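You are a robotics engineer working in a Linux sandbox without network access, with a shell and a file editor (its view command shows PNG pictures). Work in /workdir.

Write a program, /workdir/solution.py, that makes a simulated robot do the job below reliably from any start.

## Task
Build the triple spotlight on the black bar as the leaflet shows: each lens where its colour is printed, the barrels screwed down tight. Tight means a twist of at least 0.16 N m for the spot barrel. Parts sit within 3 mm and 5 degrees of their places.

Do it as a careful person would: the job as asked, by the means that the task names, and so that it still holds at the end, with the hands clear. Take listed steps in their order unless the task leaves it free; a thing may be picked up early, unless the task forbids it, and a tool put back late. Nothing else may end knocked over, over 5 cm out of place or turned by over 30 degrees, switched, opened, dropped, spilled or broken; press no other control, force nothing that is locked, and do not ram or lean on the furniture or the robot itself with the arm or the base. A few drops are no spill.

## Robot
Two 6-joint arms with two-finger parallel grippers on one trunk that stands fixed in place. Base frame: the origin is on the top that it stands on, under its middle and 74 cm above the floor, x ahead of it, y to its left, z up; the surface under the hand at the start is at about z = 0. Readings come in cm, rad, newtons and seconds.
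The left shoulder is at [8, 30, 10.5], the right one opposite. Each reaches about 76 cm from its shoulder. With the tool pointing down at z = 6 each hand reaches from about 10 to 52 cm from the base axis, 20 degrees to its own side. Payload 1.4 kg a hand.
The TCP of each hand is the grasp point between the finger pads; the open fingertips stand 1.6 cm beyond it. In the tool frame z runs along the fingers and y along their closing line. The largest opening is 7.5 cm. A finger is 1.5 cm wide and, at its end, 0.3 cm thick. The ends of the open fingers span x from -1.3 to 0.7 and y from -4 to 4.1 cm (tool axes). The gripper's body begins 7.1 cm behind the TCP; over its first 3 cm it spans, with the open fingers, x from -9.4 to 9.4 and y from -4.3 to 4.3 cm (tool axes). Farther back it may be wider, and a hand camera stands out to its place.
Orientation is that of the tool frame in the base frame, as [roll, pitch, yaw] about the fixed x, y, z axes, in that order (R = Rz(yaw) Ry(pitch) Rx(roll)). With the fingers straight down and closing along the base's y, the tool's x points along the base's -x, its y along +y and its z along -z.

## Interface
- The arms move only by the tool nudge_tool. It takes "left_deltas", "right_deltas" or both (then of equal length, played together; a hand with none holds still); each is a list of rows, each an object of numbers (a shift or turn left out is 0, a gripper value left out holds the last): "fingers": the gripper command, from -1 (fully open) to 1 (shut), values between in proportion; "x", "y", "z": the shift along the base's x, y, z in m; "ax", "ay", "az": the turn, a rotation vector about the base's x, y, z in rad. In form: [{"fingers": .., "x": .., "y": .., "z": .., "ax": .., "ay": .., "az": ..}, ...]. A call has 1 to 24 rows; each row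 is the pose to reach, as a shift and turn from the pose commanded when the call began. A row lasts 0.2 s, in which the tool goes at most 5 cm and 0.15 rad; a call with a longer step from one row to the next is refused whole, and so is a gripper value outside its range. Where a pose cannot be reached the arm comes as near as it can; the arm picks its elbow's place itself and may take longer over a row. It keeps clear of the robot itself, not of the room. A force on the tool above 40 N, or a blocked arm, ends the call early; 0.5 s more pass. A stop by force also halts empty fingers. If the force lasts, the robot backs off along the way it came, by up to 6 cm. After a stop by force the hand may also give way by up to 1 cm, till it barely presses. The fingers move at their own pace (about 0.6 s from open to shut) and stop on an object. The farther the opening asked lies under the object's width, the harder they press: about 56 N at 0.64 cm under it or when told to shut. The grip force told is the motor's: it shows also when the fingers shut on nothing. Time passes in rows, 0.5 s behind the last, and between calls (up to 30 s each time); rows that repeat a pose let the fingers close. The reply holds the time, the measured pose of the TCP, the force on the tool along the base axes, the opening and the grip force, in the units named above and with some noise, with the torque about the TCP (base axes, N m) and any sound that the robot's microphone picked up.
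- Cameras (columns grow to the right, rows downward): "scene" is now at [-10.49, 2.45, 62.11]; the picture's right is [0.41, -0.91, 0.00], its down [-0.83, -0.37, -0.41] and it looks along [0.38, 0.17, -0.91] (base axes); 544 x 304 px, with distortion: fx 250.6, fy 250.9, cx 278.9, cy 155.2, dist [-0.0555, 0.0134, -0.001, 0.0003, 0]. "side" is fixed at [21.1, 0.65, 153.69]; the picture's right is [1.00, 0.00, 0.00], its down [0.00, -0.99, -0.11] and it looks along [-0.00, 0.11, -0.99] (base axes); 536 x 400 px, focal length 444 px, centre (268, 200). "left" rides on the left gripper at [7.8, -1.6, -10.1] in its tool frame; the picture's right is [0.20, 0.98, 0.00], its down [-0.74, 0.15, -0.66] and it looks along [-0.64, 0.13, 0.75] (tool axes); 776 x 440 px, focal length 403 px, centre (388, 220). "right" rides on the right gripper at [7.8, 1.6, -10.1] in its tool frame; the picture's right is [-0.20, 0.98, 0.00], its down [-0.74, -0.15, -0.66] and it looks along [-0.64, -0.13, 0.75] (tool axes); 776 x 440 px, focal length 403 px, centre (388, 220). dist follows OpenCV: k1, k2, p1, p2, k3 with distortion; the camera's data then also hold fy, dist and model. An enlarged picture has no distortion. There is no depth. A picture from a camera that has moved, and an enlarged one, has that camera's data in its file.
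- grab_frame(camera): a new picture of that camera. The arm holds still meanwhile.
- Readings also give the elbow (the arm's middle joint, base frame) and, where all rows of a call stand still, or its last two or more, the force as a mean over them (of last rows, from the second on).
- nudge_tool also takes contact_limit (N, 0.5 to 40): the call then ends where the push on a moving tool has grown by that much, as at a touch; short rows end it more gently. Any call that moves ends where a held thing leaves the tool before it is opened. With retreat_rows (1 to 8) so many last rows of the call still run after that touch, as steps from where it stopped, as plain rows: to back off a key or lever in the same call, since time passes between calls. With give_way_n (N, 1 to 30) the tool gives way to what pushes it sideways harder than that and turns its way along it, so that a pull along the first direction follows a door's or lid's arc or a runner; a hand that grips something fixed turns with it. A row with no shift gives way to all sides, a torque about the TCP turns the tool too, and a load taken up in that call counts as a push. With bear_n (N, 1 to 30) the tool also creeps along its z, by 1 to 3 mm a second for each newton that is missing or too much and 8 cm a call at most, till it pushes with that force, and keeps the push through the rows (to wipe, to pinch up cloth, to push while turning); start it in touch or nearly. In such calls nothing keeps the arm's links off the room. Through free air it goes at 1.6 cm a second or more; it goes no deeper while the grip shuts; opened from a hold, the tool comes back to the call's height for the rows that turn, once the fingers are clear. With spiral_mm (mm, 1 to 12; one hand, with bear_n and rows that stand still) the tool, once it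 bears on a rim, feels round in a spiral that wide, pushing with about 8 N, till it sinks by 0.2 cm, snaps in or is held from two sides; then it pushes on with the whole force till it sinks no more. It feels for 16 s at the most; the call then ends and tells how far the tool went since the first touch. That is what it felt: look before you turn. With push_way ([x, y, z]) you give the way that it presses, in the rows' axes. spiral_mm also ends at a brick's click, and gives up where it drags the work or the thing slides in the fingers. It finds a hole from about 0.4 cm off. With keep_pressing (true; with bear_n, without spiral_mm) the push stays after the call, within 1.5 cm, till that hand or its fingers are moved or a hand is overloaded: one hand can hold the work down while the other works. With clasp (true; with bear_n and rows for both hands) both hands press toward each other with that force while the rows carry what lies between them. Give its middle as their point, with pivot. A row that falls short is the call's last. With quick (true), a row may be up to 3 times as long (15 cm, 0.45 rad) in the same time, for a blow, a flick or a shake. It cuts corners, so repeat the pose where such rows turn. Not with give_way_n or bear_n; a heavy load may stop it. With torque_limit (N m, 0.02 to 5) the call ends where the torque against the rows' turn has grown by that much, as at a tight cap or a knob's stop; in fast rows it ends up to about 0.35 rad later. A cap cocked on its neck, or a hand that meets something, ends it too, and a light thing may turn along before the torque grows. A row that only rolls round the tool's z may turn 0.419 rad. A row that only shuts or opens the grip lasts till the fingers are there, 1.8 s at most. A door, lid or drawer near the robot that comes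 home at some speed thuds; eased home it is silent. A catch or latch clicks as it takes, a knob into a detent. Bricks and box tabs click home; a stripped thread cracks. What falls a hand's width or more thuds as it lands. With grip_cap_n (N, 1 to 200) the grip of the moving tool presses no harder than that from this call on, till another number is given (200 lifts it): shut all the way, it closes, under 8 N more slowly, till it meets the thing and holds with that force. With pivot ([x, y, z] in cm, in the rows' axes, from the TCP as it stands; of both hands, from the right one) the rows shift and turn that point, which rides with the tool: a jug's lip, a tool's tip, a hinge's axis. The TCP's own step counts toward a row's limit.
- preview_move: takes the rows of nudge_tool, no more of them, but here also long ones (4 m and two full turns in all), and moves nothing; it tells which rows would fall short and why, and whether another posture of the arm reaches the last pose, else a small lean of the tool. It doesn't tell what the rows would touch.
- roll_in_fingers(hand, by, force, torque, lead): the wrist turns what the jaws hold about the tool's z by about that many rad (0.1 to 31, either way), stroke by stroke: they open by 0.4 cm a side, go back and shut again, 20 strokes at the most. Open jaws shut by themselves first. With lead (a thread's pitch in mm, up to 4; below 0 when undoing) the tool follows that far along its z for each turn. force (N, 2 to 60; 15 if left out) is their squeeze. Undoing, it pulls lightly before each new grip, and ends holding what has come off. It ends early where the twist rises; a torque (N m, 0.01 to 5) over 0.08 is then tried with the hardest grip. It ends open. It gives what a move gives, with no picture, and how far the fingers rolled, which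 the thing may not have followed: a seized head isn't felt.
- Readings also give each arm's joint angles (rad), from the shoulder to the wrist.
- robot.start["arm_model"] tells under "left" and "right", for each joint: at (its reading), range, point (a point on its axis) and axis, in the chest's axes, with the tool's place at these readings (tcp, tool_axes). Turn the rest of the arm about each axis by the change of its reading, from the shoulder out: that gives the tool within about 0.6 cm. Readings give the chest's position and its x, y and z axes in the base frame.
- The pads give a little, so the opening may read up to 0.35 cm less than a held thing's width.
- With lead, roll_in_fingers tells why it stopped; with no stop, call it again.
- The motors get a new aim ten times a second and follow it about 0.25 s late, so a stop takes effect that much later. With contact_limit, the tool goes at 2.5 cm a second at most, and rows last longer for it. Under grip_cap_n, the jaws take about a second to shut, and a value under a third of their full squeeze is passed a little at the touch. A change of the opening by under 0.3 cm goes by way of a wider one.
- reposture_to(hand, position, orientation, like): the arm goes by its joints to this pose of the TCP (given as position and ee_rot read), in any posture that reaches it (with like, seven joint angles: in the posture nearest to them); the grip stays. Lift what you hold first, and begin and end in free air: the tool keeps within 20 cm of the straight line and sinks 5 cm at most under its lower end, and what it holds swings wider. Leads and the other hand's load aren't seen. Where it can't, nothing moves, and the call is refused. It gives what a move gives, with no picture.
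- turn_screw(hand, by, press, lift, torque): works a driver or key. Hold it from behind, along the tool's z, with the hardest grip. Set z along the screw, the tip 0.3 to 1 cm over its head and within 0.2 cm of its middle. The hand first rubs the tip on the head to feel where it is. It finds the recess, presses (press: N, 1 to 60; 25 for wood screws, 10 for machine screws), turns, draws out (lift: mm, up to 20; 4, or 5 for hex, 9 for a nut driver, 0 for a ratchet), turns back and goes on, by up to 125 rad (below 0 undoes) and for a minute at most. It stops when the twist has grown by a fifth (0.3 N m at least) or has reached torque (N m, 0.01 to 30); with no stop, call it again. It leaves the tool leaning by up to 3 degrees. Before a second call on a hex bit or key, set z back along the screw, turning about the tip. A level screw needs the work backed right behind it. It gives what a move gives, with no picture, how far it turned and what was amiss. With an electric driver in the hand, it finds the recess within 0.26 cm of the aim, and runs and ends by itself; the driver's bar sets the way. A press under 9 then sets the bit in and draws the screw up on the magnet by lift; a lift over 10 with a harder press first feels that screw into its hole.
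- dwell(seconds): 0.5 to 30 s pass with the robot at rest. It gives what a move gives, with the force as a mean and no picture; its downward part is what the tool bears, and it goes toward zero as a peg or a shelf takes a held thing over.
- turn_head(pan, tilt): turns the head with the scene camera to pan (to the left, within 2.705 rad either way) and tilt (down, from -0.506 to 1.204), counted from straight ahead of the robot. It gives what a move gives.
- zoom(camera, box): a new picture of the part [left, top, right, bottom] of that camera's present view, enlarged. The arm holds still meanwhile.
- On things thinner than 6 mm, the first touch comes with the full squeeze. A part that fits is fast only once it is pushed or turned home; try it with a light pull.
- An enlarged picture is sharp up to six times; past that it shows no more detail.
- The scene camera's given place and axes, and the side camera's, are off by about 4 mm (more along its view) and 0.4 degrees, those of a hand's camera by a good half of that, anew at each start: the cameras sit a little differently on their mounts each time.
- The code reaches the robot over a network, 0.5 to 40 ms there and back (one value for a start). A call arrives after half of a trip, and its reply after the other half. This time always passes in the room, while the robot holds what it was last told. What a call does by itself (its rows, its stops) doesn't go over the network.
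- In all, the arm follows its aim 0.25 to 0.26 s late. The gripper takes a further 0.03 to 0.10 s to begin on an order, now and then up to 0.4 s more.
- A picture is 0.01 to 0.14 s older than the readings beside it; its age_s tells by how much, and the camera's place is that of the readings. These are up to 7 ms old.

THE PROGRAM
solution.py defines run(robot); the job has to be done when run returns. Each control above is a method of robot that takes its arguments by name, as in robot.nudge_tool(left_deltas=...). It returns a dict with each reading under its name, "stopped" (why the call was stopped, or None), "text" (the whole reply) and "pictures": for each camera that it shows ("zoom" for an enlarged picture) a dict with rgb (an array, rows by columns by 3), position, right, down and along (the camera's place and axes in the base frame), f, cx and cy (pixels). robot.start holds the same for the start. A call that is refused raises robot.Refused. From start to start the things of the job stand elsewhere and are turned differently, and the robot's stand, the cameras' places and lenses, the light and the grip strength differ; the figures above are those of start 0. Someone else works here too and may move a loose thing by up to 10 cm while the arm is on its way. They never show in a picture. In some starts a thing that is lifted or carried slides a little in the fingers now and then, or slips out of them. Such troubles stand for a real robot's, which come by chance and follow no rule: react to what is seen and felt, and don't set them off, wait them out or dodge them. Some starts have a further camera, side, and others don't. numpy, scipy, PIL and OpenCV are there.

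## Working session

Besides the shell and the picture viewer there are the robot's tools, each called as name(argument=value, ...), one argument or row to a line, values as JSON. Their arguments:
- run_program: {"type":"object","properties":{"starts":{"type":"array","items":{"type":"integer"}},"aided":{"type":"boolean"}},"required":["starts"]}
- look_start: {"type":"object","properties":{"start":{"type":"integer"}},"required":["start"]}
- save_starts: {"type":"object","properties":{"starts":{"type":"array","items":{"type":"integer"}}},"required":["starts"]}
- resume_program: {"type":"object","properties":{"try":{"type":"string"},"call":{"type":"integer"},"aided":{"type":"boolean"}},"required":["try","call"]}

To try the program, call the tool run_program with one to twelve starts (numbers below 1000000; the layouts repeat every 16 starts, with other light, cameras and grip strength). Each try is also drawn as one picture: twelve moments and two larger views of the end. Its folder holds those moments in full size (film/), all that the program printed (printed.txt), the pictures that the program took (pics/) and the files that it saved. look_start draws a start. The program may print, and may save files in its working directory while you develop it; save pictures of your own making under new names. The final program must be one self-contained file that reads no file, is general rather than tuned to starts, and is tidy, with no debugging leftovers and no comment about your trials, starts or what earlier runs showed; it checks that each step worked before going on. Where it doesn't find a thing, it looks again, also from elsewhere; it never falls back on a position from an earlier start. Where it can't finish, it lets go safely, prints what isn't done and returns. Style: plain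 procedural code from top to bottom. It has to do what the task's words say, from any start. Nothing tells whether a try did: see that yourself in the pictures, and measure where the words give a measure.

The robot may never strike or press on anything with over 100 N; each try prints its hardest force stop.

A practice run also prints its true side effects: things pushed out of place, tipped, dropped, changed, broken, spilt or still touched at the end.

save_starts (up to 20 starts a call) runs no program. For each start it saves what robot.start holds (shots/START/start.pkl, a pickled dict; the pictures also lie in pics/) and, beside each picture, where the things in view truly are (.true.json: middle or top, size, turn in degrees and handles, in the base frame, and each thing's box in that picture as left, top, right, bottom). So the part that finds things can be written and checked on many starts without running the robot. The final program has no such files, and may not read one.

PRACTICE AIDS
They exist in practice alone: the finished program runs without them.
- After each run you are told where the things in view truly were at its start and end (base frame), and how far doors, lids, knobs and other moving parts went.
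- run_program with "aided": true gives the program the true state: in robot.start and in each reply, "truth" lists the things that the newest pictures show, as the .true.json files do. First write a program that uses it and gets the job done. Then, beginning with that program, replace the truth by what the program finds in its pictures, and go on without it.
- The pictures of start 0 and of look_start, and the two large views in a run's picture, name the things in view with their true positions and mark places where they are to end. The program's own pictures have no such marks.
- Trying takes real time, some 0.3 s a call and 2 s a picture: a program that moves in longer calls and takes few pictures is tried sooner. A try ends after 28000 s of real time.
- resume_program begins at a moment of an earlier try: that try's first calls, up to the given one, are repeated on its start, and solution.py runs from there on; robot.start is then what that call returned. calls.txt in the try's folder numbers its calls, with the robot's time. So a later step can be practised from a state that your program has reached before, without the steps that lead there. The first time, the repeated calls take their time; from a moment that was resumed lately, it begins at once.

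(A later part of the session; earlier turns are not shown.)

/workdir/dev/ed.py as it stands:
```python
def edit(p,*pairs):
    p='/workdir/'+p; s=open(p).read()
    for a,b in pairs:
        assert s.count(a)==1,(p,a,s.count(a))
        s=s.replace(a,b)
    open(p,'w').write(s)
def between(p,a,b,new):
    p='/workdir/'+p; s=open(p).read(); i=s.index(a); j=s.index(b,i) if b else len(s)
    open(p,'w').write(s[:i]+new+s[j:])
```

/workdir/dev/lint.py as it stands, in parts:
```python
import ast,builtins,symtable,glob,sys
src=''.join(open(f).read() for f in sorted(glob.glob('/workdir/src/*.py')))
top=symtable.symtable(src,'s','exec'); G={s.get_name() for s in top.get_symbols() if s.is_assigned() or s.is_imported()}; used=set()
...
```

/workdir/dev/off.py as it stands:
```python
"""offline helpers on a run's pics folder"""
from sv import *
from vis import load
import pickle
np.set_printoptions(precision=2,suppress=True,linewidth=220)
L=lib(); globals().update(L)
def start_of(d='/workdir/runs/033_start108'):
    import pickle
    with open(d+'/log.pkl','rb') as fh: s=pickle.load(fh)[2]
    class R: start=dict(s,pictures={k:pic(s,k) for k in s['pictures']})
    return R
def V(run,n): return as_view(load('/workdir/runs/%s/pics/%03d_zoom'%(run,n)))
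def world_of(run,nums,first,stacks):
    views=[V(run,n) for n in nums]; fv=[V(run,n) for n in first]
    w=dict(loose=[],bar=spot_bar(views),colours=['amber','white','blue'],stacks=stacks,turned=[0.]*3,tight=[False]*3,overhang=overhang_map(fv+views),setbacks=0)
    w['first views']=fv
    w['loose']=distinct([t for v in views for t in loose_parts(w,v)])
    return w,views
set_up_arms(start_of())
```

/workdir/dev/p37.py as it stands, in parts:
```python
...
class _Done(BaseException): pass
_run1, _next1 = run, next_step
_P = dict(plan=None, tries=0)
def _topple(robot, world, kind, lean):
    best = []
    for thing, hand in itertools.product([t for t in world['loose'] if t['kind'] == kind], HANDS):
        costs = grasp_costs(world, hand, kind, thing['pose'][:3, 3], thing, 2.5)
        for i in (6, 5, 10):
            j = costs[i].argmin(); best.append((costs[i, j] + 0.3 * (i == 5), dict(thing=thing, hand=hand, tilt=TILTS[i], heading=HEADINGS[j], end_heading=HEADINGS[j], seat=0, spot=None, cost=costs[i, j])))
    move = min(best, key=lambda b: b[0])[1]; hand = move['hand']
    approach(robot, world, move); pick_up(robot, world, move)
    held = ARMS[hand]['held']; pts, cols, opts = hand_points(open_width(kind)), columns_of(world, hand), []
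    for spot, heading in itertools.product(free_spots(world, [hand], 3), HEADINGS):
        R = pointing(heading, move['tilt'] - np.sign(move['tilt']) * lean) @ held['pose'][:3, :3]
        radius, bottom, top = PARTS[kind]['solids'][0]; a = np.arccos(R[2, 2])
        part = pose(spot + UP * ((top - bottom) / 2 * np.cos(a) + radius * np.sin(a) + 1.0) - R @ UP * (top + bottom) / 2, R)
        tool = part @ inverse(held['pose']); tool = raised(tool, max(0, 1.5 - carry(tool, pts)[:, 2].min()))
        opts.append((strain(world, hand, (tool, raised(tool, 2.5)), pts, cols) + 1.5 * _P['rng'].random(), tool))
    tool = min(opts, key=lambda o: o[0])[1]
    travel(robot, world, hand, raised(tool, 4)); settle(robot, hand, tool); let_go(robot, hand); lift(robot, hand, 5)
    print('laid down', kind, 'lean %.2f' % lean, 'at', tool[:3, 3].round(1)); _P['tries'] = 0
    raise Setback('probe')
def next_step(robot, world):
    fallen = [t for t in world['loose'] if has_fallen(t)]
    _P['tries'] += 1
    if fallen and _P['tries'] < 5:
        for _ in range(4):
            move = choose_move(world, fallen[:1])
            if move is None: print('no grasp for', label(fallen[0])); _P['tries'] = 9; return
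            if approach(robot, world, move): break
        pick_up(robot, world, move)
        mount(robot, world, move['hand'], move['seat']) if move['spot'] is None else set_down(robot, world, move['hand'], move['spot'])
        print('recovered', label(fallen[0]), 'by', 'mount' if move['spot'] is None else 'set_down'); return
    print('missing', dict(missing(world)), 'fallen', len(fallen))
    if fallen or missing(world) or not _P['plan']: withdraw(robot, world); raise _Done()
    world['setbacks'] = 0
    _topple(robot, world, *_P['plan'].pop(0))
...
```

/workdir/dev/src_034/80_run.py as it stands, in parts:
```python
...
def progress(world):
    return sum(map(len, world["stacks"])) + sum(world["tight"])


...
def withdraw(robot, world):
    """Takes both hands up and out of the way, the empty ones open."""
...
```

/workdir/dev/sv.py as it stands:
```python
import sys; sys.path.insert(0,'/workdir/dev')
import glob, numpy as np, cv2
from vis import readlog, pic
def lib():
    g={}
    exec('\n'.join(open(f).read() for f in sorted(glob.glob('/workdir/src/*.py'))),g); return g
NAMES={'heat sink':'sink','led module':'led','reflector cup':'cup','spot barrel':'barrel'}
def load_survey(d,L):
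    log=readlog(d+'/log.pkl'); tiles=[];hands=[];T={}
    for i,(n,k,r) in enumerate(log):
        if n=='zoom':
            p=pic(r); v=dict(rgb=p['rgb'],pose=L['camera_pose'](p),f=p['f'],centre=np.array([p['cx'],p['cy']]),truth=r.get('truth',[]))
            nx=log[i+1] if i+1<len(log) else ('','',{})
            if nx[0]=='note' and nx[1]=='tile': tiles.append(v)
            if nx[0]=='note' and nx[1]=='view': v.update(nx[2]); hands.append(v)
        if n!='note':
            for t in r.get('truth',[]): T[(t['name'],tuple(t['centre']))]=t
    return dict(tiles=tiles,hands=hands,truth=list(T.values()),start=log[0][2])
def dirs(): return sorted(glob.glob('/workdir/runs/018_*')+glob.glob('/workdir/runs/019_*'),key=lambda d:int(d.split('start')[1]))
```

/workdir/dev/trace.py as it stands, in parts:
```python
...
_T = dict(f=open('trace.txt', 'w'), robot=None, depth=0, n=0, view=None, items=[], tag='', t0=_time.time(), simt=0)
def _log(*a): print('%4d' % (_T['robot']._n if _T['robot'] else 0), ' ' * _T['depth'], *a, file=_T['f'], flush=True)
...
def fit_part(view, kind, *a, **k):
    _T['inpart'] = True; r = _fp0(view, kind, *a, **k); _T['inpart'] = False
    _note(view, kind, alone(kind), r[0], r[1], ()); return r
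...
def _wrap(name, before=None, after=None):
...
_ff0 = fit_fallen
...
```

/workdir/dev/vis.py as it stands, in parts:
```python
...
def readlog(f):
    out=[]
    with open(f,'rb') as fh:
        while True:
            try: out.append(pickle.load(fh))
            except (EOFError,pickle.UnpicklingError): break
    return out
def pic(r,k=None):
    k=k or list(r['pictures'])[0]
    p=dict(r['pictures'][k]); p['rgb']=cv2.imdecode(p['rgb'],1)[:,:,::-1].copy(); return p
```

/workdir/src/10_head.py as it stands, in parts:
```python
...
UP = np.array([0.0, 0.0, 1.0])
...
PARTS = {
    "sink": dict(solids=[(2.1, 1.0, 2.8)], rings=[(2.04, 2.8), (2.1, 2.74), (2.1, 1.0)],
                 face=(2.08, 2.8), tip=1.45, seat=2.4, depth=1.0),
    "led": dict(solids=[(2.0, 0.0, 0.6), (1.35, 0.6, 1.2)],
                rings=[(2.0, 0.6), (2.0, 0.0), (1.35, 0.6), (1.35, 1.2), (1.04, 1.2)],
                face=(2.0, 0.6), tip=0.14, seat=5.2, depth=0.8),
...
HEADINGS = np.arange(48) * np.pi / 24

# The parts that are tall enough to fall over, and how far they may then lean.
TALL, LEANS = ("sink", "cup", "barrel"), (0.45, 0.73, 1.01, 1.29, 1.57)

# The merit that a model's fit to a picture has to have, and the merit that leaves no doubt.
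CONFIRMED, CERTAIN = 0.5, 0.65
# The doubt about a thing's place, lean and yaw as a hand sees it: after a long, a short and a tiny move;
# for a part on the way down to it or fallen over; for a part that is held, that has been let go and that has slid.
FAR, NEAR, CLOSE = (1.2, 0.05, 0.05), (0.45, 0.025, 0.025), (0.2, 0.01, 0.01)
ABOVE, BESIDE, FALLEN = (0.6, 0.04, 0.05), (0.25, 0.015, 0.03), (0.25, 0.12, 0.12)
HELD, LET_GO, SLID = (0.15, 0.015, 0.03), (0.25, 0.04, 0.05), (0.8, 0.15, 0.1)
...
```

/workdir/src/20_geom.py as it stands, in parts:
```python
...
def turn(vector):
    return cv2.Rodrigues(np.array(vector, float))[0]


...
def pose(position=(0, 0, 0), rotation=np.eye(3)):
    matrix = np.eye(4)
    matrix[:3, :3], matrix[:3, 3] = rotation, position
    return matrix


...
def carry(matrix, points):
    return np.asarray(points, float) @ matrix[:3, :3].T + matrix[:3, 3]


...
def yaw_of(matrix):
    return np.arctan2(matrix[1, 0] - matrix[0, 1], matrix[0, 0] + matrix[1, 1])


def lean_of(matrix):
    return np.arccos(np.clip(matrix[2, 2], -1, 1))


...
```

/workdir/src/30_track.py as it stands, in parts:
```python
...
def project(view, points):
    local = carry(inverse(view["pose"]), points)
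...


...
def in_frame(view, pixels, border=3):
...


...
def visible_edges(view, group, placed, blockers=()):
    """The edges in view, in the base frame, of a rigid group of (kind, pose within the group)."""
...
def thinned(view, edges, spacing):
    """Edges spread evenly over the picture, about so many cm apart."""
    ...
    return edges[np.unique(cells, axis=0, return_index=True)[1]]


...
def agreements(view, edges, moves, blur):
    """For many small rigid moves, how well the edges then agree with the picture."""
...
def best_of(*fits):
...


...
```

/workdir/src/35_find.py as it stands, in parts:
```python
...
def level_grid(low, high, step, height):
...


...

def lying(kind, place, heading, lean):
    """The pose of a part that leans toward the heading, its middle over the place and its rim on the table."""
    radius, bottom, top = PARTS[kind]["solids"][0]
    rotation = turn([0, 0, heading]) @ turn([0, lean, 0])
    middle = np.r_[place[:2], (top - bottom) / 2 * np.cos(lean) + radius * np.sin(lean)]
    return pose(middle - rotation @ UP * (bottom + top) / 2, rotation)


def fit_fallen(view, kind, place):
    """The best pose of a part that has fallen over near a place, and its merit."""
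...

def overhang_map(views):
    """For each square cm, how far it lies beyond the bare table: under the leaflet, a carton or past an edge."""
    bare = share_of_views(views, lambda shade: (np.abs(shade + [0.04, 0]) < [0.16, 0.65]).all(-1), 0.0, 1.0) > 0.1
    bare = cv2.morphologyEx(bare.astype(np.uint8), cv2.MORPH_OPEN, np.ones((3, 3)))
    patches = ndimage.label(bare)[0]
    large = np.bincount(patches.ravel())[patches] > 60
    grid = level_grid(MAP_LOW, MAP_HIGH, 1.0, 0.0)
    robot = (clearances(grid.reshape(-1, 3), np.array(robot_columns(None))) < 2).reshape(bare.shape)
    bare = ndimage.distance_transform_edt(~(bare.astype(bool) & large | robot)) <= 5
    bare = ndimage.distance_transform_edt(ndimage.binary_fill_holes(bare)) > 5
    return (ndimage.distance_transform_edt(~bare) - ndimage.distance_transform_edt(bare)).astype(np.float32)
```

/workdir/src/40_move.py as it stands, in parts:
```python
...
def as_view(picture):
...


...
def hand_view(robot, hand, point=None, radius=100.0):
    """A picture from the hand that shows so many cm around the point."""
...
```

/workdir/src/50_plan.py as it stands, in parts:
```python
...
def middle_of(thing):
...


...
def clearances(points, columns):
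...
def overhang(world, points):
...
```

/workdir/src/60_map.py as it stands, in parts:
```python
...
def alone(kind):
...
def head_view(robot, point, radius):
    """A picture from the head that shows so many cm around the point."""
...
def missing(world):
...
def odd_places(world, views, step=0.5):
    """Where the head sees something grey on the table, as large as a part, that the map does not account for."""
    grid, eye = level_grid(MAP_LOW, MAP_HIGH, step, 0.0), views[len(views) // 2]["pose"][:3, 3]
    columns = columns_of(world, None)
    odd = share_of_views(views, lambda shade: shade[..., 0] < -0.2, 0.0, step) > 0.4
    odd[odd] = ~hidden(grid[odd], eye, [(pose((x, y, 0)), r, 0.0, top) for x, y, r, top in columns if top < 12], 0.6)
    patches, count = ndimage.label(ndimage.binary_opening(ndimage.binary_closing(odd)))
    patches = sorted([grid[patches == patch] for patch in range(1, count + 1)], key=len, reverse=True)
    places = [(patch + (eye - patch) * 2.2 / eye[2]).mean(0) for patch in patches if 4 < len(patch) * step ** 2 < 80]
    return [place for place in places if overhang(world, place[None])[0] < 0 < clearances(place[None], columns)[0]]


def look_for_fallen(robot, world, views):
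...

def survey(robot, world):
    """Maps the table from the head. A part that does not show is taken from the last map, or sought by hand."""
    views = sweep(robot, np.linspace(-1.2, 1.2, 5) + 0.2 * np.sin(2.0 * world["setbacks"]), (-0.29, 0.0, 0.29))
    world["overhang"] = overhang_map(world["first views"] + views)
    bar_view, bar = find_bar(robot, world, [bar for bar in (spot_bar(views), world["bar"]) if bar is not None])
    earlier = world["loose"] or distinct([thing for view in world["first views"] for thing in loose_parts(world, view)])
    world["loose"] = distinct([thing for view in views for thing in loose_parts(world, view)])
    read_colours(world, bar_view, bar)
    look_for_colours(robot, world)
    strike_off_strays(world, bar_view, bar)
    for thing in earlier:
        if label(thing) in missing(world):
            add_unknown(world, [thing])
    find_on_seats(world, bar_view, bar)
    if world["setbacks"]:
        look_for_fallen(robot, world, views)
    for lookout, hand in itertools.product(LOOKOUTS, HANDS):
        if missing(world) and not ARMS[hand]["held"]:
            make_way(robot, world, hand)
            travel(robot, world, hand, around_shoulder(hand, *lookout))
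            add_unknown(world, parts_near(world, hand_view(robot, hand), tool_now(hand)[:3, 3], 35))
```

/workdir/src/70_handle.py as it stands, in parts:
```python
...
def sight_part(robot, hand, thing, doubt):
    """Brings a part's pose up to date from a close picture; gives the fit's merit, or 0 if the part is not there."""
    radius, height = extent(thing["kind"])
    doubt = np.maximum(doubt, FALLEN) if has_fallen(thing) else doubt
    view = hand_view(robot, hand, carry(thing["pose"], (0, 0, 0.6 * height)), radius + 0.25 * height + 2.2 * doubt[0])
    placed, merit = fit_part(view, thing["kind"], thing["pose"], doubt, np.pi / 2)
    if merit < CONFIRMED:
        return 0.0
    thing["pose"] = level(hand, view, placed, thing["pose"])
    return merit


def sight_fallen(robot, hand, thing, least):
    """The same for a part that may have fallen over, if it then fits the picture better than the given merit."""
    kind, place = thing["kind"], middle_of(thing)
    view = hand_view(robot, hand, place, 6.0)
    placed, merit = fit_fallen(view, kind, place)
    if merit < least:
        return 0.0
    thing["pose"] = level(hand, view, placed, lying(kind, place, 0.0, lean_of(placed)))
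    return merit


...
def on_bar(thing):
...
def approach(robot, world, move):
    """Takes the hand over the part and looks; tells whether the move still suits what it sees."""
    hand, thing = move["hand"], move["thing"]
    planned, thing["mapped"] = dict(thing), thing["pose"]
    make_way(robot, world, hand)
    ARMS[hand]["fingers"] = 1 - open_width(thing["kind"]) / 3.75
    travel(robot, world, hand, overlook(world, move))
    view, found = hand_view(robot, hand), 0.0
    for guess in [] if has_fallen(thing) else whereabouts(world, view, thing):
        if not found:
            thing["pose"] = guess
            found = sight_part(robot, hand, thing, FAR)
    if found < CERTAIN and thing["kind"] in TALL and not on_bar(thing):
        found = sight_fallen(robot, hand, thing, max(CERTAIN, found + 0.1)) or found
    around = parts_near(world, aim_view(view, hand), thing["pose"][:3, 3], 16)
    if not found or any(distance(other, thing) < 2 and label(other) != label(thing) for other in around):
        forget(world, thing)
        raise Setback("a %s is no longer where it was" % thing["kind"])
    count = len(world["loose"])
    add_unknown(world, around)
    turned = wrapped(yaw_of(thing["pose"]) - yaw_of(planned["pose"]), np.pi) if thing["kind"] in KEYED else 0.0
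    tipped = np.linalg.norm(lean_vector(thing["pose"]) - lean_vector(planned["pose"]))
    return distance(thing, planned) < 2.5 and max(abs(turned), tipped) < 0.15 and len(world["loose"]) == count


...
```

```bash
cd /workdir; cat dev/ed.py; cat dev/trace.py; cat dev/f4.py; for s in 320 322 324 325 326 328 330; do echo == $s; grep -n -i -E "laid|fit_fallen|odd_places|missing|Looking" runs/037_start$s/printed.txt | cut -c1-220 | head -14; done
```

```text
def edit(p,*pairs):
    p='/workdir/'+p; s=open(p).read()
    for a,b in pairs:
        assert s.count(a)==1,(p,a,s.count(a))
        s=s.replace(a,b)
    open(p,'w').write(s)
def between(p,a,b,new):
    p='/workdir/'+p; s=open(p).read(); i=s.index(a); j=s.index(b,i) if b else len(s)
    open(p,'w').write(s[:i]+new+s[j:])


# ---- dev tracing
import time as _time, traceback as _tb
np.set_printoptions(precision=2, suppress=True, linewidth=200)
_T = dict(f=open('trace.txt', 'w'), robot=None, depth=0, n=0, view=None, items=[], tag='', t0=_time.time(), simt=0)
def _log(*a): print('%4d' % (_T['robot']._n if _T['robot'] else 0), ' ' * _T['depth'], *a, file=_T['f'], flush=True)
def _pv(T): return np.r_[T[:3, 3] * 10, np.degrees(turn_vector(T))].round(1)
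def _bias(h): return np.r_[np.degrees(ARMS[h]['slant']), ARMS[h]['shift'] * 10].round(1)
def _flush():
    if _T['view'] is not None:
        im = _T['view']['rgb'][:, :, ::-1].copy()
        for key, (px, c) in _T['items'].items():
            col = (0, 255, 0) if key == 'bar' else (0, 0, 255)
            for q in px: cv2.circle(im, (int(q[0] * 16 - 8), int(q[1] * 16 - 8)), 18, col, -1, cv2.LINE_AA, 4)
        cv2.putText(im, ' '.join('%s %.2f' % (k, c) for k, (p, c) in _T['items'].items()), (3, 34), 0, .6, (0, 255, 255), 2)
        cv2.imwrite('o%04d.jpg' % _T['vn'], im, [cv2.IMWRITE_JPEG_QUALITY, 85])
    _T['view'] = None
def _note(view, key, group, P, c, blockers):
    if _T['view'] is not view: _flush(); _T.update(view=view, items={}, vn=_T['robot']._n)
    if key not in _T['items'] or c > _T['items'][key][1]:
        _T['items'][key] = (project(view, visible_edges(view, group, P, blockers)[:, :3]), c)
    _T.setdefault('confs', []).append('%s %.2f' % (key, c))
_loc0 = locate
def locate(view, group, placed, centre, doubt, blockers=()):
    P, c = _loc0(view, group, placed, centre, doubt, blockers)
    if not _T.get('inpart'): _note(view, group[0][0], group, P, c, blockers)
    return P, c
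_fp0 = fit_part
def fit_part(view, kind, *a, **k):
    _T['inpart'] = True; r = _fp0(view, kind, *a, **k); _T['inpart'] = False
    _note(view, kind, alone(kind), r[0], r[1], ()); return r
_fn0 = find_near
def find_near(view, *a):
    r = _fn0(view, *a); _T['part'] = (view, inverse(view['pose']) @ r[0]); return r
def _confs():
    s = ','.join(_T.get('confs', [])); _T['confs'] = []; return '[' + s + ']'
def _wrap(name, before=None, after=None):
    fn = globals()[name]
    def w(*a, **k):
        pre = before(*a, **k) if before else None
        if isinstance(pre, str): _log(name, pre)
        _T['depth'] += 1
        try: r = fn(*a, **k)
        except Setback as e:
            _log('!!', name, e, _confs()); _flush(); raise
        finally: _T['depth'] -= 1
        if after: _log(name, *after(r, pre, *a, **k))
        return r
    globals()[name] = w
def _said(r): return [l for l in r['text'].split('\n') if l and not l.startswith(('left_', 'right_', 'left j', 'right j', 'chest', 'head', 'time', 'Picture', 'picture'))]
_send0 = send
def send(robot, hand, commands, **o):
    r = _send0(robot, hand, commands, **o); _T['simt'] = r['time']
    s = _said(r)
    if r['stopped'] or s or 'torque_limit' in o: _log('send', hand, o, 'F', r[hand + '_force'], 'M', r[hand + '_wrist_torque'], r['stopped'] or '', s or '')
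    return r
_wrap('survey', lambda *a: '', lambda r, p, robot, w: (_confs(), w['colours'], _pv(w['bar']), [(t['kind'], *t['pose'][:2, 3].round().astype(int).tolist()) for t in w['loose']], dict(missing(w)), [len(s) for s in w['stacks']]))
_wrap('calibrate_mount', None, lambda r, p, robot, h: (h, r, _confs()))
_wrap('approach', lambda robot, w, m: '%s %s at %s seat %d spot %s cost %.1f tilt %g head %.2f->%.2f  t=%.0f real=%.0f' % (m['hand'], label(m['thing']), m['thing']['pose'][:2, 3].round(1), m['seat'], m['spot'], m['cost'], m['tilt'], m['heading'], m['end_heading'], _T['simt'], _time.time() - _T['t0']), lambda r, *a: (r,))
_wrap('sight_part', lambda robot, h, t, *a: t['pose'].copy(), lambda r, p, robot, h, t, *a: (r, _confs(), 'change', _pv(inverse(p) @ t['pose']), 'bias', _bias(h)))
_wrap('grip', None, lambda r, p, robot, h, *k: (r, ARMS[h]['width']))
_wrap('measure', lambda robot, w, h, *a: (w['bar'].copy(), ARMS[h]['held']['pose'].copy()), lambda r, p, robot, w, h, *a: (_confs(), 'rel', _pv(r), 'inhand', _pv(inverse(p[1]) @ ARMS[h]['held']['pose']), 'bias', _bias(h)))
_wrap('inspect', None, lambda r, p, robot, w, h, seat, t: (_confs(), _pv(inverse(seat_pose(w, t['kind'], seat, t['end_yaw'])) @ _T['part'][0]['pose'] @ _T['part'][1]), 'bias', _bias(h)))
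_wrap('sink_by', lambda robot, h, d, **k: tool_now(h)[2, 3], lambda r, p, robot, h, d, **k: ('%.2f went %.2f' % (d, p - tool_now(h)[2, 3]), 'F', r[h + '_force']))
for _n in ('draw_out', 'pick_up', 'mount', 'set_down', 'screw_down', 'withdraw'): _wrap(_n, lambda *a: '')
_wrap('way_out', None, lambda r, *a: (r,))
_wrap('vantage', None, lambda r, p, robot, w, h, t: (_pv(inverse(t) @ r)[:3],))
_wrap('plan_strokes', None, lambda r, *a: (r[0], r[1], len(r[2])))
_wrap('stroke', None, lambda r, p, robot, h, g, snug: (snug, r, [(t['yaw'], t['centre'][2]) for t in robot._last.get('truth', []) if t['name'] == 'spot barrel' and t['centre'][2] > 4]))
_run0 = run
def run(robot):
    robot = _Log(robot); _T['robot'] = robot
    try: _run0(robot)
    except Exception: _log(_tb.format_exc()); raise
    finally: _flush(); _log('end t=%.0f real=%.0f' % (_T['simt'], _time.time() - _T['t0']))
_ff0 = fit_fallen
def fit_fallen(view, kind, place):
    keep = _T.get('confs', []); P, c = _ff0(view, kind, place); _T['confs'] = keep[:0]
    _log('fit_fallen', kind, place.round(1), '%.2f' % c, *(() if P is None else (carry(P, (0, 0, extent(kind)[1] / 2)), 'lean %.2f' % lean_of(P), 'toward %.2f' % np.arctan2(P[1, 2], P[0, 2]), 'yaw %.2f' % yaw_of(P))))
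    return P, c
_wrap('odd_places', None, lambda r, *a: (np.round(r, 1).tolist(),))
from off import *
import time
log=readlog('/workdir/runs/035_start306/log.pkl')
for n in (46,89,50,51,54,57,93,95,99):
    v=as_view(pic(log[n][2])); t0=time.time()
    T,m=fit_fallen(v,'sink',np.array([22.0,-4.6,2]))
    print(n,m,carry(T,(0,0,1.8)),lean_of(T),np.degrees(np.arctan2(T[1,2],T[0,2])),np.degrees(yaw_of(T)),time.time()-t0)
== 320
1:missing {} fallen 0
2:laid down sink lean 1.37 at [22.6 51.2  4.1]
3:Looking again, as probe.
4:missing {('sink', None): 1} fallen 0
== 322
1:missing {} fallen 0
2:laid down sink lean 0.90 at [23.7  0.2  4.2]
3:Looking again, as probe.
4:missing {} fallen 0
5:laid down barrel lean 1.37 at [ 24.8 -37.4   5.5]
6:Looking again, as probe.
8:missing {} fallen 1
== 324
1:missing {} fallen 0
2:laid down sink lean 1.37 at [24.2 20.8  4.1]
3:Looking again, as probe.
5:missing {} fallen 1
== 325
1:missing {} fallen 0
2:laid down sink lean 1.10 at [22.2 14.5  4.4]
3:Looking again, as probe.
5:missing {} fallen 1
== 326
1:missing {} fallen 0
2:laid down sink lean 1.10 at [39.5 37.8  4.5]
3:Looking again, as probe.
4:missing {} fallen 0
5:laid down cup lean 1.37 at [17.2  6.3  4.4]
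6:Looking again, as probe.
8:missing {} fallen 1
== 328
1:missing {} fallen 0
2:laid down sink lean 0.90 at [33.6 40.2  4.3]
3:Looking again, as probe.
5:missing {} fallen 1
== 330
1:missing {} fallen 0
2:laid down sink lean 0.90 at [15.8  7.7  4.3]
3:Looking again, as probe.
4:missing {} fallen 0
5:Looking again, as a cup slipped out of the left hand.
7:missing {} fallen 1
```

```bash
cd /workdir/dev; cp -r ../src src_037; python3 - <<'E'
from ed import *
edit('src/10_head.py',
('''# The parts that are tall enough to fall over, and how far they may then lean.
TALL, LEANS = ("sink", "cup", "barrel"), (0.45, 0.73, 1.01, 1.29, 1.57)
''','''# How far a sink leans that has tipped onto its rim, over the long or the short edge of its foot.
LEANS = (0.74, 1.03)
'''),
("for a part on the way down to it or fallen over;","for a part on the way down to it or tipped over;"),
("ABOVE, BESIDE, FALLEN =","ABOVE, BESIDE, TIPPED ="))
between('src/35_find.py','def lying(','def overhang_map(','''def tipped_sink(place, heading, lean):
    """The pose of a sink that leans toward the heading, its middle over the place and its rim on the table."""
    radius, bottom, top = PARTS["sink"]["solids"][0]
    rotation = turn([0, 0, heading]) @ turn([0, lean, 0])
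    middle = np.r_[place[:2], (top - bottom) / 2 * np.cos(lean) + radius * np.sin(lean)]
    return pose(middle - rotation @ UP * (bottom + top) / 2, rotation)


def fit_tipped(view, place):
    """The best pose of a sink that has tipped over near a place, and its merit."""
    shifts = np.array([pose(shift) for shift in level_grid((-3, -3), (3.1, 3.1), 0.2, 0.0).reshape(-1, 3)])
    options = []
    for lean, heading in itertools.product(LEANS, HEADINGS):
        guess = tipped_sink(place, heading, lean)
        edges = visible_edges(view, alone("sink"), guess)
        if len(edges) > 20:
            scores = agreements(view, thinned(view, edges, 0.2), shifts, 0.12)
            options.append((shifts[scores.argmax()] @ guess, scores.max()))
    for count in (14, 4):
        options = sorted(options, key=lambda option: -option[1])[:count]
        options = [fit_part(view, "sink", guess, TIPPED, np.pi / 2) for guess, _ in options]
    return best_of((None, 0.0), *[(placed, merit) for placed, merit in options if 0.45 < lean_of(placed) < 1.25])


''')
between('src/60_map.py','    patches = sorted([grid','def survey(','''    patches = [grid[patches == patch] for patch in range(1, count + 1)]
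    places = [(patch + (eye - patch) * 2.2 / eye[2]).mean(0) for patch in patches if 4 < len(patch) * step ** 2 < 80]
    return [place for place in places
            if place[0] > 0 and overhang(world, place[None])[0] < 0 < clearances(place[None], columns)[0]]


def look_for_tipped(robot, world, views):
    fits = [fit_tipped(head_view(robot, place, 6.5), place) for place in odd_places(world, views)]
    placed, merit = best_of((None, 0.0), *fits)
    if merit > CONFIRMED:
        world["loose"].append(dict(kind="sink", colour=None, pose=placed, relays=0))


''')
edit('src/60_map.py',('''    if world["setbacks"]:
        look_for_fallen(robot, world, views)''','''    if world["setbacks"] and ("sink", None) in missing(world):
        look_for_tipped(robot, world, views)'''))
edit('src/70_handle.py',
("np.maximum(doubt, FALLEN)","np.maximum(doubt, TIPPED)"),
('''def sight_fallen(robot, hand, thing, least):
    """The same for a part that may have fallen over, if it then fits the picture better than the given merit."""
    kind, place = thing["kind"], middle_of(thing)
    view = hand_view(robot, hand, place, 6.0)
    placed, merit = fit_fallen(view, kind, place)
''','''def sight_tipped(robot, hand, thing, least):
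    """The same for a sink that may have tipped over, if it then fits the picture better than the given merit."""
    view = hand_view(robot, hand, middle_of(thing), 6.5)
    placed, merit = fit_tipped(view, middle_of(thing))
'''),
("lying(kind, place, 0.0, lean_of(placed))","tipped_sink(placed[:3, 3], 0.0, lean_of(placed))"),
('''thing["kind"] in TALL and not on_bar(thing):
        found = sight_fallen(''','''thing["kind"] == "sink" and not on_bar(thing):
        found = sight_tipped('''))
import re,glob
for f in glob.glob('/workdir/src/*.py'):
    s=open(f).read(); open(f,'w').write(s.replace('has_fallen','is_tipped'))
s=open('/workdir/dev/trace.py').read()
i=s.index('_ff0 = fit_fallen'); 
s=s[:i]+'''_ff0 = fit_tipped
def fit_tipped(view, place):
    keep = _T.get('confs', []); P, c = _ff0(view, place); _T['confs'] = keep[:0]
    _log('fit_tipped', place.round(1), '%.2f' % c, *(() if P is None else (carry(P, (0, 0, 1.8)), 'lean %.2f' % lean_of(P), 'toward %.2f' % np.arctan2(P[1, 2], P[0, 2]), 'yaw %.2f' % yaw_of(P))))
    return P, c
_wrap('odd_places', None, lambda r, *a: (np.round(r, 1).tolist(),))
'''
open('/workdir/dev/trace.py','w').write(s)
E
cd ..; grep -n -i "fallen\|TALL\|lying" src/*; for s in 320 322 324 325 326 328 330; do echo == $s; grep -n -E "fit_fallen|odd_places|survey \[" runs/037_start$s/trace.txt | cut -c1-260 | head -14; done; cat dev/truth.py; ls runs/037_start324
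```

```text
== 320
5:  39  survey [bar 0.95] ['blue', 'white', 'amber'] [194.   51.4  -0.    0.    0.  107.5] [('barrel', 5, -13), ('barrel', 17, -20), ('barrel', 43, -2), ('lens', 33, -32), ('lens', 33, 3), ('lens', 39, -18), ('sink', 21, 27), ('led', 38, 10), ('led', 38, 33), 
16:  83   odd_places []
17: 139  survey [bar 0.95,sink 0.84,cup 0.57,sink 0.82,sink 0.87,led 0.94,led 0.81,sink 0.63,lens 0.86,lens 0.87,lens 0.69,led 0.88,lens 0.67,led 0.88,sink 0.74,led 0.88,led 0.92,cup 0.89,cup 0.72,lens 0.77,led 0.86,cup 0.91,barrel 0.90,lens 0.92,lens 0.90,led
== 322
5:  39  survey [bar 0.98] ['amber', 'white', 'blue'] [387.   14.9   0.    0.    0.   66.7] [('barrel', 15, -12), ('lens', 21, -24), ('barrel', 42, -31), ('barrel', 47, -47), ('lens', 29, -25), ('lens', 45, -23), ('sink', 25, 35), ('sink', 18, 35), ('led', 17, 
16:  85   odd_places []
17:  85  survey [bar 0.98] ['amber', 'white', 'blue'] [387.   14.9   0.    0.    0.   66.7] [('barrel', 15, -12), ('lens', 22, -24), ('barrel', 41, -31), ('barrel', 48, -47), ('lens', 30, -25), ('lens', 45, -23), ('led', 17, 17), ('sink', 25, 35), ('led', 35, 
29: 131   odd_places [[27.9, -34.5, 2.2]]
30: 134   fit_fallen barrel [ 27.9 -34.5   2.2] 0.92 [ 27.34 -34.26   2.76] lean 1.55 toward 0.81 yaw 0.81
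31: 134  survey [] ['amber', 'white', 'blue'] [387.1  14.8   0.    0.    0.   66.7] [('barrel', 15, -12), ('lens', 22, -24), ('barrel', 41, -30), ('lens', 30, -25), ('lens', 45, -23), ('led', 17, 17), ('sink', 25, 35), ('led', 35, 40), ('sink', 17, 35), ('led'
== 324
5:  39  survey [bar 0.98] ['blue', 'white', 'amber'] [ 334.7 -177.5   -0.     0.     0.    86.9] [('barrel', 45, -14), ('barrel', 44, -34), ('lens', 51, -46), ('lens', 12, -17), ('lens', 34, -46), ('led', 22, -3), ('led', 41, 2), ('sink', 36, 13), ('led', 5, 1
17:  85   odd_places [[-9.9, -59.0, 2.2], [24.8, 19.7, 2.2]]
18:  88   fit_fallen sink [ -9.9 -59.    2.2] 0.66 [-11.83 -59.29   2.05] lean 0.85 toward -1.56 yaw -1.51
19:  88  survey [] ['blue', 'white', 'amber'] [ 334.7 -177.5   -0.     0.     0.    86.9] [('barrel', 46, -14), ('barrel', 44, -34), ('lens', 52, -46), ('lens', 12, -17), ('lens', 34, -46), ('led', 41, 2), ('led', 22, -3), ('sink', 43, 10), ('led', 6, 15), ('c
21:  91   fit_fallen sink [-11.8 -59.3   2. ] 0.71 [-10.73 -60.62   2.27] lean 1.21 toward -1.57 yaw -1.40
== 325
5:  51  survey [bar 0.98,lens 0.86,barrel 0.93,lens 0.95] ['blue', 'white', 'amber'] [ 306.8 -167.    -0.     0.     0.    88.8] [('lens', 37, -39), ('barrel', 46, -43), ('lens', 42, -28), ('led', 29, 3), ('led', 45, -3), ('sink', 40, 23), ('led', 22, 4), ('si
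16:  97   odd_places [[-9.8, -58.9, 2.2], [22.7, 14.9, 2.2]]
17: 100   fit_fallen sink [ -9.8 -58.9   2.2] 0.63 [-11.44 -59.48   2.07] lean 0.85 toward -1.56 yaw -2.57
18: 100  survey [] ['blue', 'white', 'amber'] [ 306.6 -166.9   -0.     0.     0.    88.8] [('lens', 37, -39), ('barrel', 46, -43), ('lens', 42, -28), ('led', 29, 3), ('led', 45, -3), ('led', 22, 4), ('sink', 41, -11), ('sink', 50, 16), ('barrel', 21, -40), ('c
20: 103   fit_fallen sink [-11.4 -59.5   2.1] 0.68 [ -9.24 -59.05   2.03] lean 1.26 toward -1.55 yaw -0.89
== 326
5:  39  survey [bar 0.99] ['blue', 'white', 'amber'] [317.  -65.1   0.    0.    0.   89.9] [('barrel', 42, -10), ('barrel', 33, -30), ('barrel', 41, -28), ('lens', 40, -41), ('lens', 17, -22), ('sink', 20, -4), ('lens', 30, -40), ('led', 43, 1), ('sink', 29, 2
16:  83   odd_places []
17:  83  survey [bar 0.98] ['blue', 'white', 'amber'] [316.8 -65.1   0.    0.    0.   89.9] [('barrel', 42, -10), ('barrel', 33, -30), ('barrel', 41, -28), ('lens', 40, -41), ('lens', 17, -22), ('lens', 30, -40), ('sink', 20, -4), ('led', 43, 1), ('led', 14, 1
28: 128   odd_places [[16.8, 6.6, 2.2]]
29: 131   fit_fallen cup [16.8  6.6  2.2] 0.88 [16.69  6.71  2.2 ] lean 1.52 toward -0.25 yaw -0.25
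30: 131  survey [] ['blue', 'white', 'amber'] [316.9 -65.    0.    0.    0.   89.9] [('barrel', 42, -10), ('barrel', 33, -30), ('barrel', 41, -28), ('lens', 40, -41), ('lens', 17, -22), ('sink', 20, -4), ('lens', 30, -40), ('led', 43, 1), ('led', 14, 15), ('le
== 328
5:  51  survey [bar 0.98,lens 0.81] ['amber', 'white', 'blue'] [ 311.4 -135.7   -0.     0.     0.    96. ] [('barrel', 44, -19), ('barrel', 42, -29), ('barrel', 54, -39), ('lens', 16, -18), ('lens', 33, -36), ('sink', 21, 19), ('led', 46, -1), ('sink', 30, 24)
16:  98   odd_places [[31.8, -45.7, 2.2], [35.3, 36.9, 2.2]]
17: 101   fit_fallen sink [ 31.8 -45.7   2.2] 0.53 [ 29.62 -46.15   2.1 ] lean 1.65 toward -2.30 yaw -1.73
18: 101  survey [] ['amber', 'white', 'blue'] [ 311.3 -135.7   -0.     0.     0.    96. ] [('barrel', 44, -20), ('barrel', 43, -30), ('barrel', 54, -39), ('lens', 16, -17), ('lens', 33, -36), ('led', 46, -1), ('sink', 31, 24), ('led', 47, 40), ('led', 46, 20),
== 330
5:  41  survey [bar 0.98,led 0.93] ['blue', 'white', 'amber'] [319.9 -51.6   0.    0.    0.   87.8] [('barrel', 43, -19), ('lens', 16, -17), ('barrel', 44, -29), ('barrel', 41, -59), ('lens', 34, -39), ('led', 10, 16), ('led', 19, -6), ('cup', 45, -4), ('sink'
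16:  87   odd_places []
17:  87  survey [bar 0.99] ['blue', 'white', 'amber'] [320.  -51.7   0.    0.    0.   87.8] [('barrel', 42, -19), ('lens', 16, -17), ('barrel', 44, -29), ('barrel', 41, -59), ('lens', 33, -39), ('led', 19, -6), ('cup', 45, -3), ('led', 10, 17), ('cup', 38, 18)
20:  91   fit_fallen cup [20.6 28.8  1.2] 0.62 [20.85 28.99  1.41] lean 0.35 toward -2.41 yaw -2.36
31: 130   odd_places [[40.1, 30.0, 2.2]]
32: 133   fit_fallen cup [40.1 30.   2.2] 0.71 [39.49 29.65  2.14] lean 1.56 toward 0.54 yaw 0.54
33: 133  survey [] ['blue', 'white', 'amber'] [319.9 -51.7   0.    0.    0.   87.8] [('barrel', 42, -19), ('lens', 16, -17), ('barrel', 44, -29), ('barrel', 41, -59), ('lens', 33, -39), ('led', 20, -5), ('cup', 45, -4), ('led', 10, 17), ('cup', 38, 17), ('sink
import sys; sys.path.insert(0,'/workdir/dev')
from vis import *
log=readlog('/workdir/runs/'+sys.argv[1]+'/log.pkl'); a,b=int(sys.argv[2]),int(sys.argv[3]); pat=sys.argv[4] if len(sys.argv)>4 else ''
last=None
for i,(n,k,r) in enumerate(log):
    if a<=i<=b and n!='note':
        t=sorted((x['name'][-6:],tuple(x.get('centre',x.get('top'))),x.get('yaw')) for x in r.get('truth',[]) if pat in x['name'])
        if t!=last and t: print(i,n,t); last=t
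calls.txt
film
film.png
log.pkl
o0008.jpg
o0010.jpg
o0039.jpg
o0043.jpg
o0045.jpg
o0047.jpg
o0085.jpg
o0088.jpg
o0091.jpg
pics
printed.txt
solution.py
trace.txt
```

```bash
cd /workdir/dev; cat > f6.py <<'E'
from off import *
import time
def show(tag,v,place):
    t0=time.time(); T,m=fit_tipped(v,np.array(place,float))
    print(tag,'%.2f'%m,*(() if T is None else (carry(T,(0,0,1.8)),'lean %.2f'%lean_of(T),'toward %.0f'%np.degrees(np.arctan2(T[1,2],T[0,2])),'edges',len(visible_edges(v,alone('sink'),T)))),'%.1fs'%(time.time()-t0),flush=True)
log=readlog('/workdir/runs/035_start306/log.pkl')
for n in (46,89,50,54,93): show('306/%d'%n,as_view(pic(log[n][2])),[22,-4.6,2])
for s,n,p in ((324,88,(-9.9,-59,2.2)),(324,91,(-11.8,-59.3,2)),(325,100,(-9.8,-58.9,2.2)),(328,101,(31.8,-45.7,2.2)),(322,134,(27.9,-34.5,2.2)),(326,131,(16.8,6.6,2.2))):
    log=readlog('/workdir/runs/037_start%d/log.pkl'%s); show('false %d/%d'%(s,n),as_view(pic(log[n][2])),p)
for s,p in ((324,(24.8,19.7,2.2)),(325,(22.7,14.9,2.2)),(328,(35.3,36.9,2.2)),(322,(23.7,0.2,2.2))):
    log=readlog('/workdir/runs/037_start%d/log.pkl'%s)
    for n in range(60,100):
        if n<len(log) and log[n][0]=='zoom' and log[n][1].get('camera')=='scene':
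            v=as_view(pic(log[n][2]))
            if in_frame(v,project(v,np.array(p)),60): show('true %d/%d'%(s,n),v,p)
E
python3 f6.py
```

```text
306/46 0.86 [21.25 -4.49  1.88] lean 0.71 toward -11 edges 193 6.5s
306/89 0.86 [21.22 -4.49  1.92] lean 0.71 toward -10 edges 193 8.3s
306/50 0.88 [22.07 -4.26  1.76] lean 0.68 toward -12 edges 202 11.9s
306/54 0.85 [22.09 -4.27  1.74] lean 0.68 toward -12 edges 201 11.8s
306/93 0.86 [22.09 -4.26  1.78] lean 0.69 toward -12 edges 203 10.9s
false 324/88 0.71 [-11.4  -58.77   2.24] lean 0.89 toward -90 edges 165 6.2s
false 324/91 0.68 [ -9.22 -60.86   2.24] lean 1.21 toward -90 edges 145 10.7s
false 325/100 0.77 [-12.67 -58.95   2.26] lean 0.87 toward -90 edges 185 6.3s
false 328/101 0.25 [ 29.71 -47.85   2.19] lean 0.98 toward 73 edges 204 7.1s
false 322/134 0.49 [ 24.89 -33.9    2.06] lean 0.94 toward -45 edges 168 6.7s
false 326/131 0.53 [16.86  6.6   1.97] lean 0.73 toward -29 edges 203 6.3s
true 324/73 0.77 [24.03 19.32  2.29] lean 1.04 toward 124 edges 204 6.9s
true 324/77 0.79 [24.79 19.45  2.19] lean 1.00 toward 119 edges 205 7.3s
true 325/85 0.73 [22.08 14.46  2.06] lean 0.74 toward -156 edges 202 6.1s
true 325/89 0.80 [22.44 14.78  1.91] lean 0.90 toward 75 edges 190 7.7s
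true 328/89 0.94 [36.68 36.73  1.8 ] lean 0.65 toward -60 edges 205 6.3s
true 322/69 0.94 [25.22  2.3   2.03] lean 0.91 toward 152 edges 203 6.6s
true 322/73 0.93 [24.7   2.33  2.1 ] lean 0.94 toward 154 edges 204 7.2s
```

```bash
cd /workdir/dev; python3 - <<'E'
from ed import *
edit('src/60_map.py',('''    if merit > CONFIRMED:
        world["loose"].append(dict(kind="sink"''','''    if merit > CERTAIN:
        world["loose"].append(dict(kind="sink"'''))
s=open('p37.py').read()
i=s.index('def next_step(')
s=s[:i].replace("print('laid down', kind, 'lean %.2f' % lean, 'at', tool[:3, 3].round(1)); _P['tries'] = 0","print('laid down', kind, 'lean %.2f' % lean, 'at', tool[:3, 3].round(1)); _P.update(tries=0, at=tool[:3, 3], count=progress(world))").replace("for i in (6, 5, 10):","for i in (6, 5):")+'''_choose1 = choose_move
def choose_move(world, things):
    near = [t for t in things if _P.get('at') is not None and np.linalg.norm(t['pose'][:2, 3] - _P['at'][:2]) < 7]
    near = near or [t for t in things if t['relays']]
    m = _choose1(world, near or things)
    if m is None: print('no grasp')
    return m
def next_step(robot, world):
    if _P.get('at') is not None and progress(world) == _P['count']:
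        _P['tries'] += 1
        if _P['tries'] < 5: return _next1(robot, world)
        print('gave up'); withdraw(robot, world); raise _Done()
    print('progress', progress(world), 'missing', dict(missing(world)))
    if missing(world) or not _P['plan']: withdraw(robot, world); raise _Done()
    world['setbacks'] = 0
    _topple(robot, world, *_P['plan'].pop(0))
def run(robot):
    rng = _P['rng'] = np.random.default_rng(int(robot.start['pictures']['scene']['rgb'].sum()))
    _P['plan'] = [('sink', rng.choice([0.9, 1.1]))]
    try: _run1(robot)
    except _Done: print('probe done')
'''
open('p38.py','w').write(s)
E
cd ..; ./build.sh dev/p38.py; python3 dev/lint.py
```

```text
2117 solution.py
unused set()
arity best_of 1667
```

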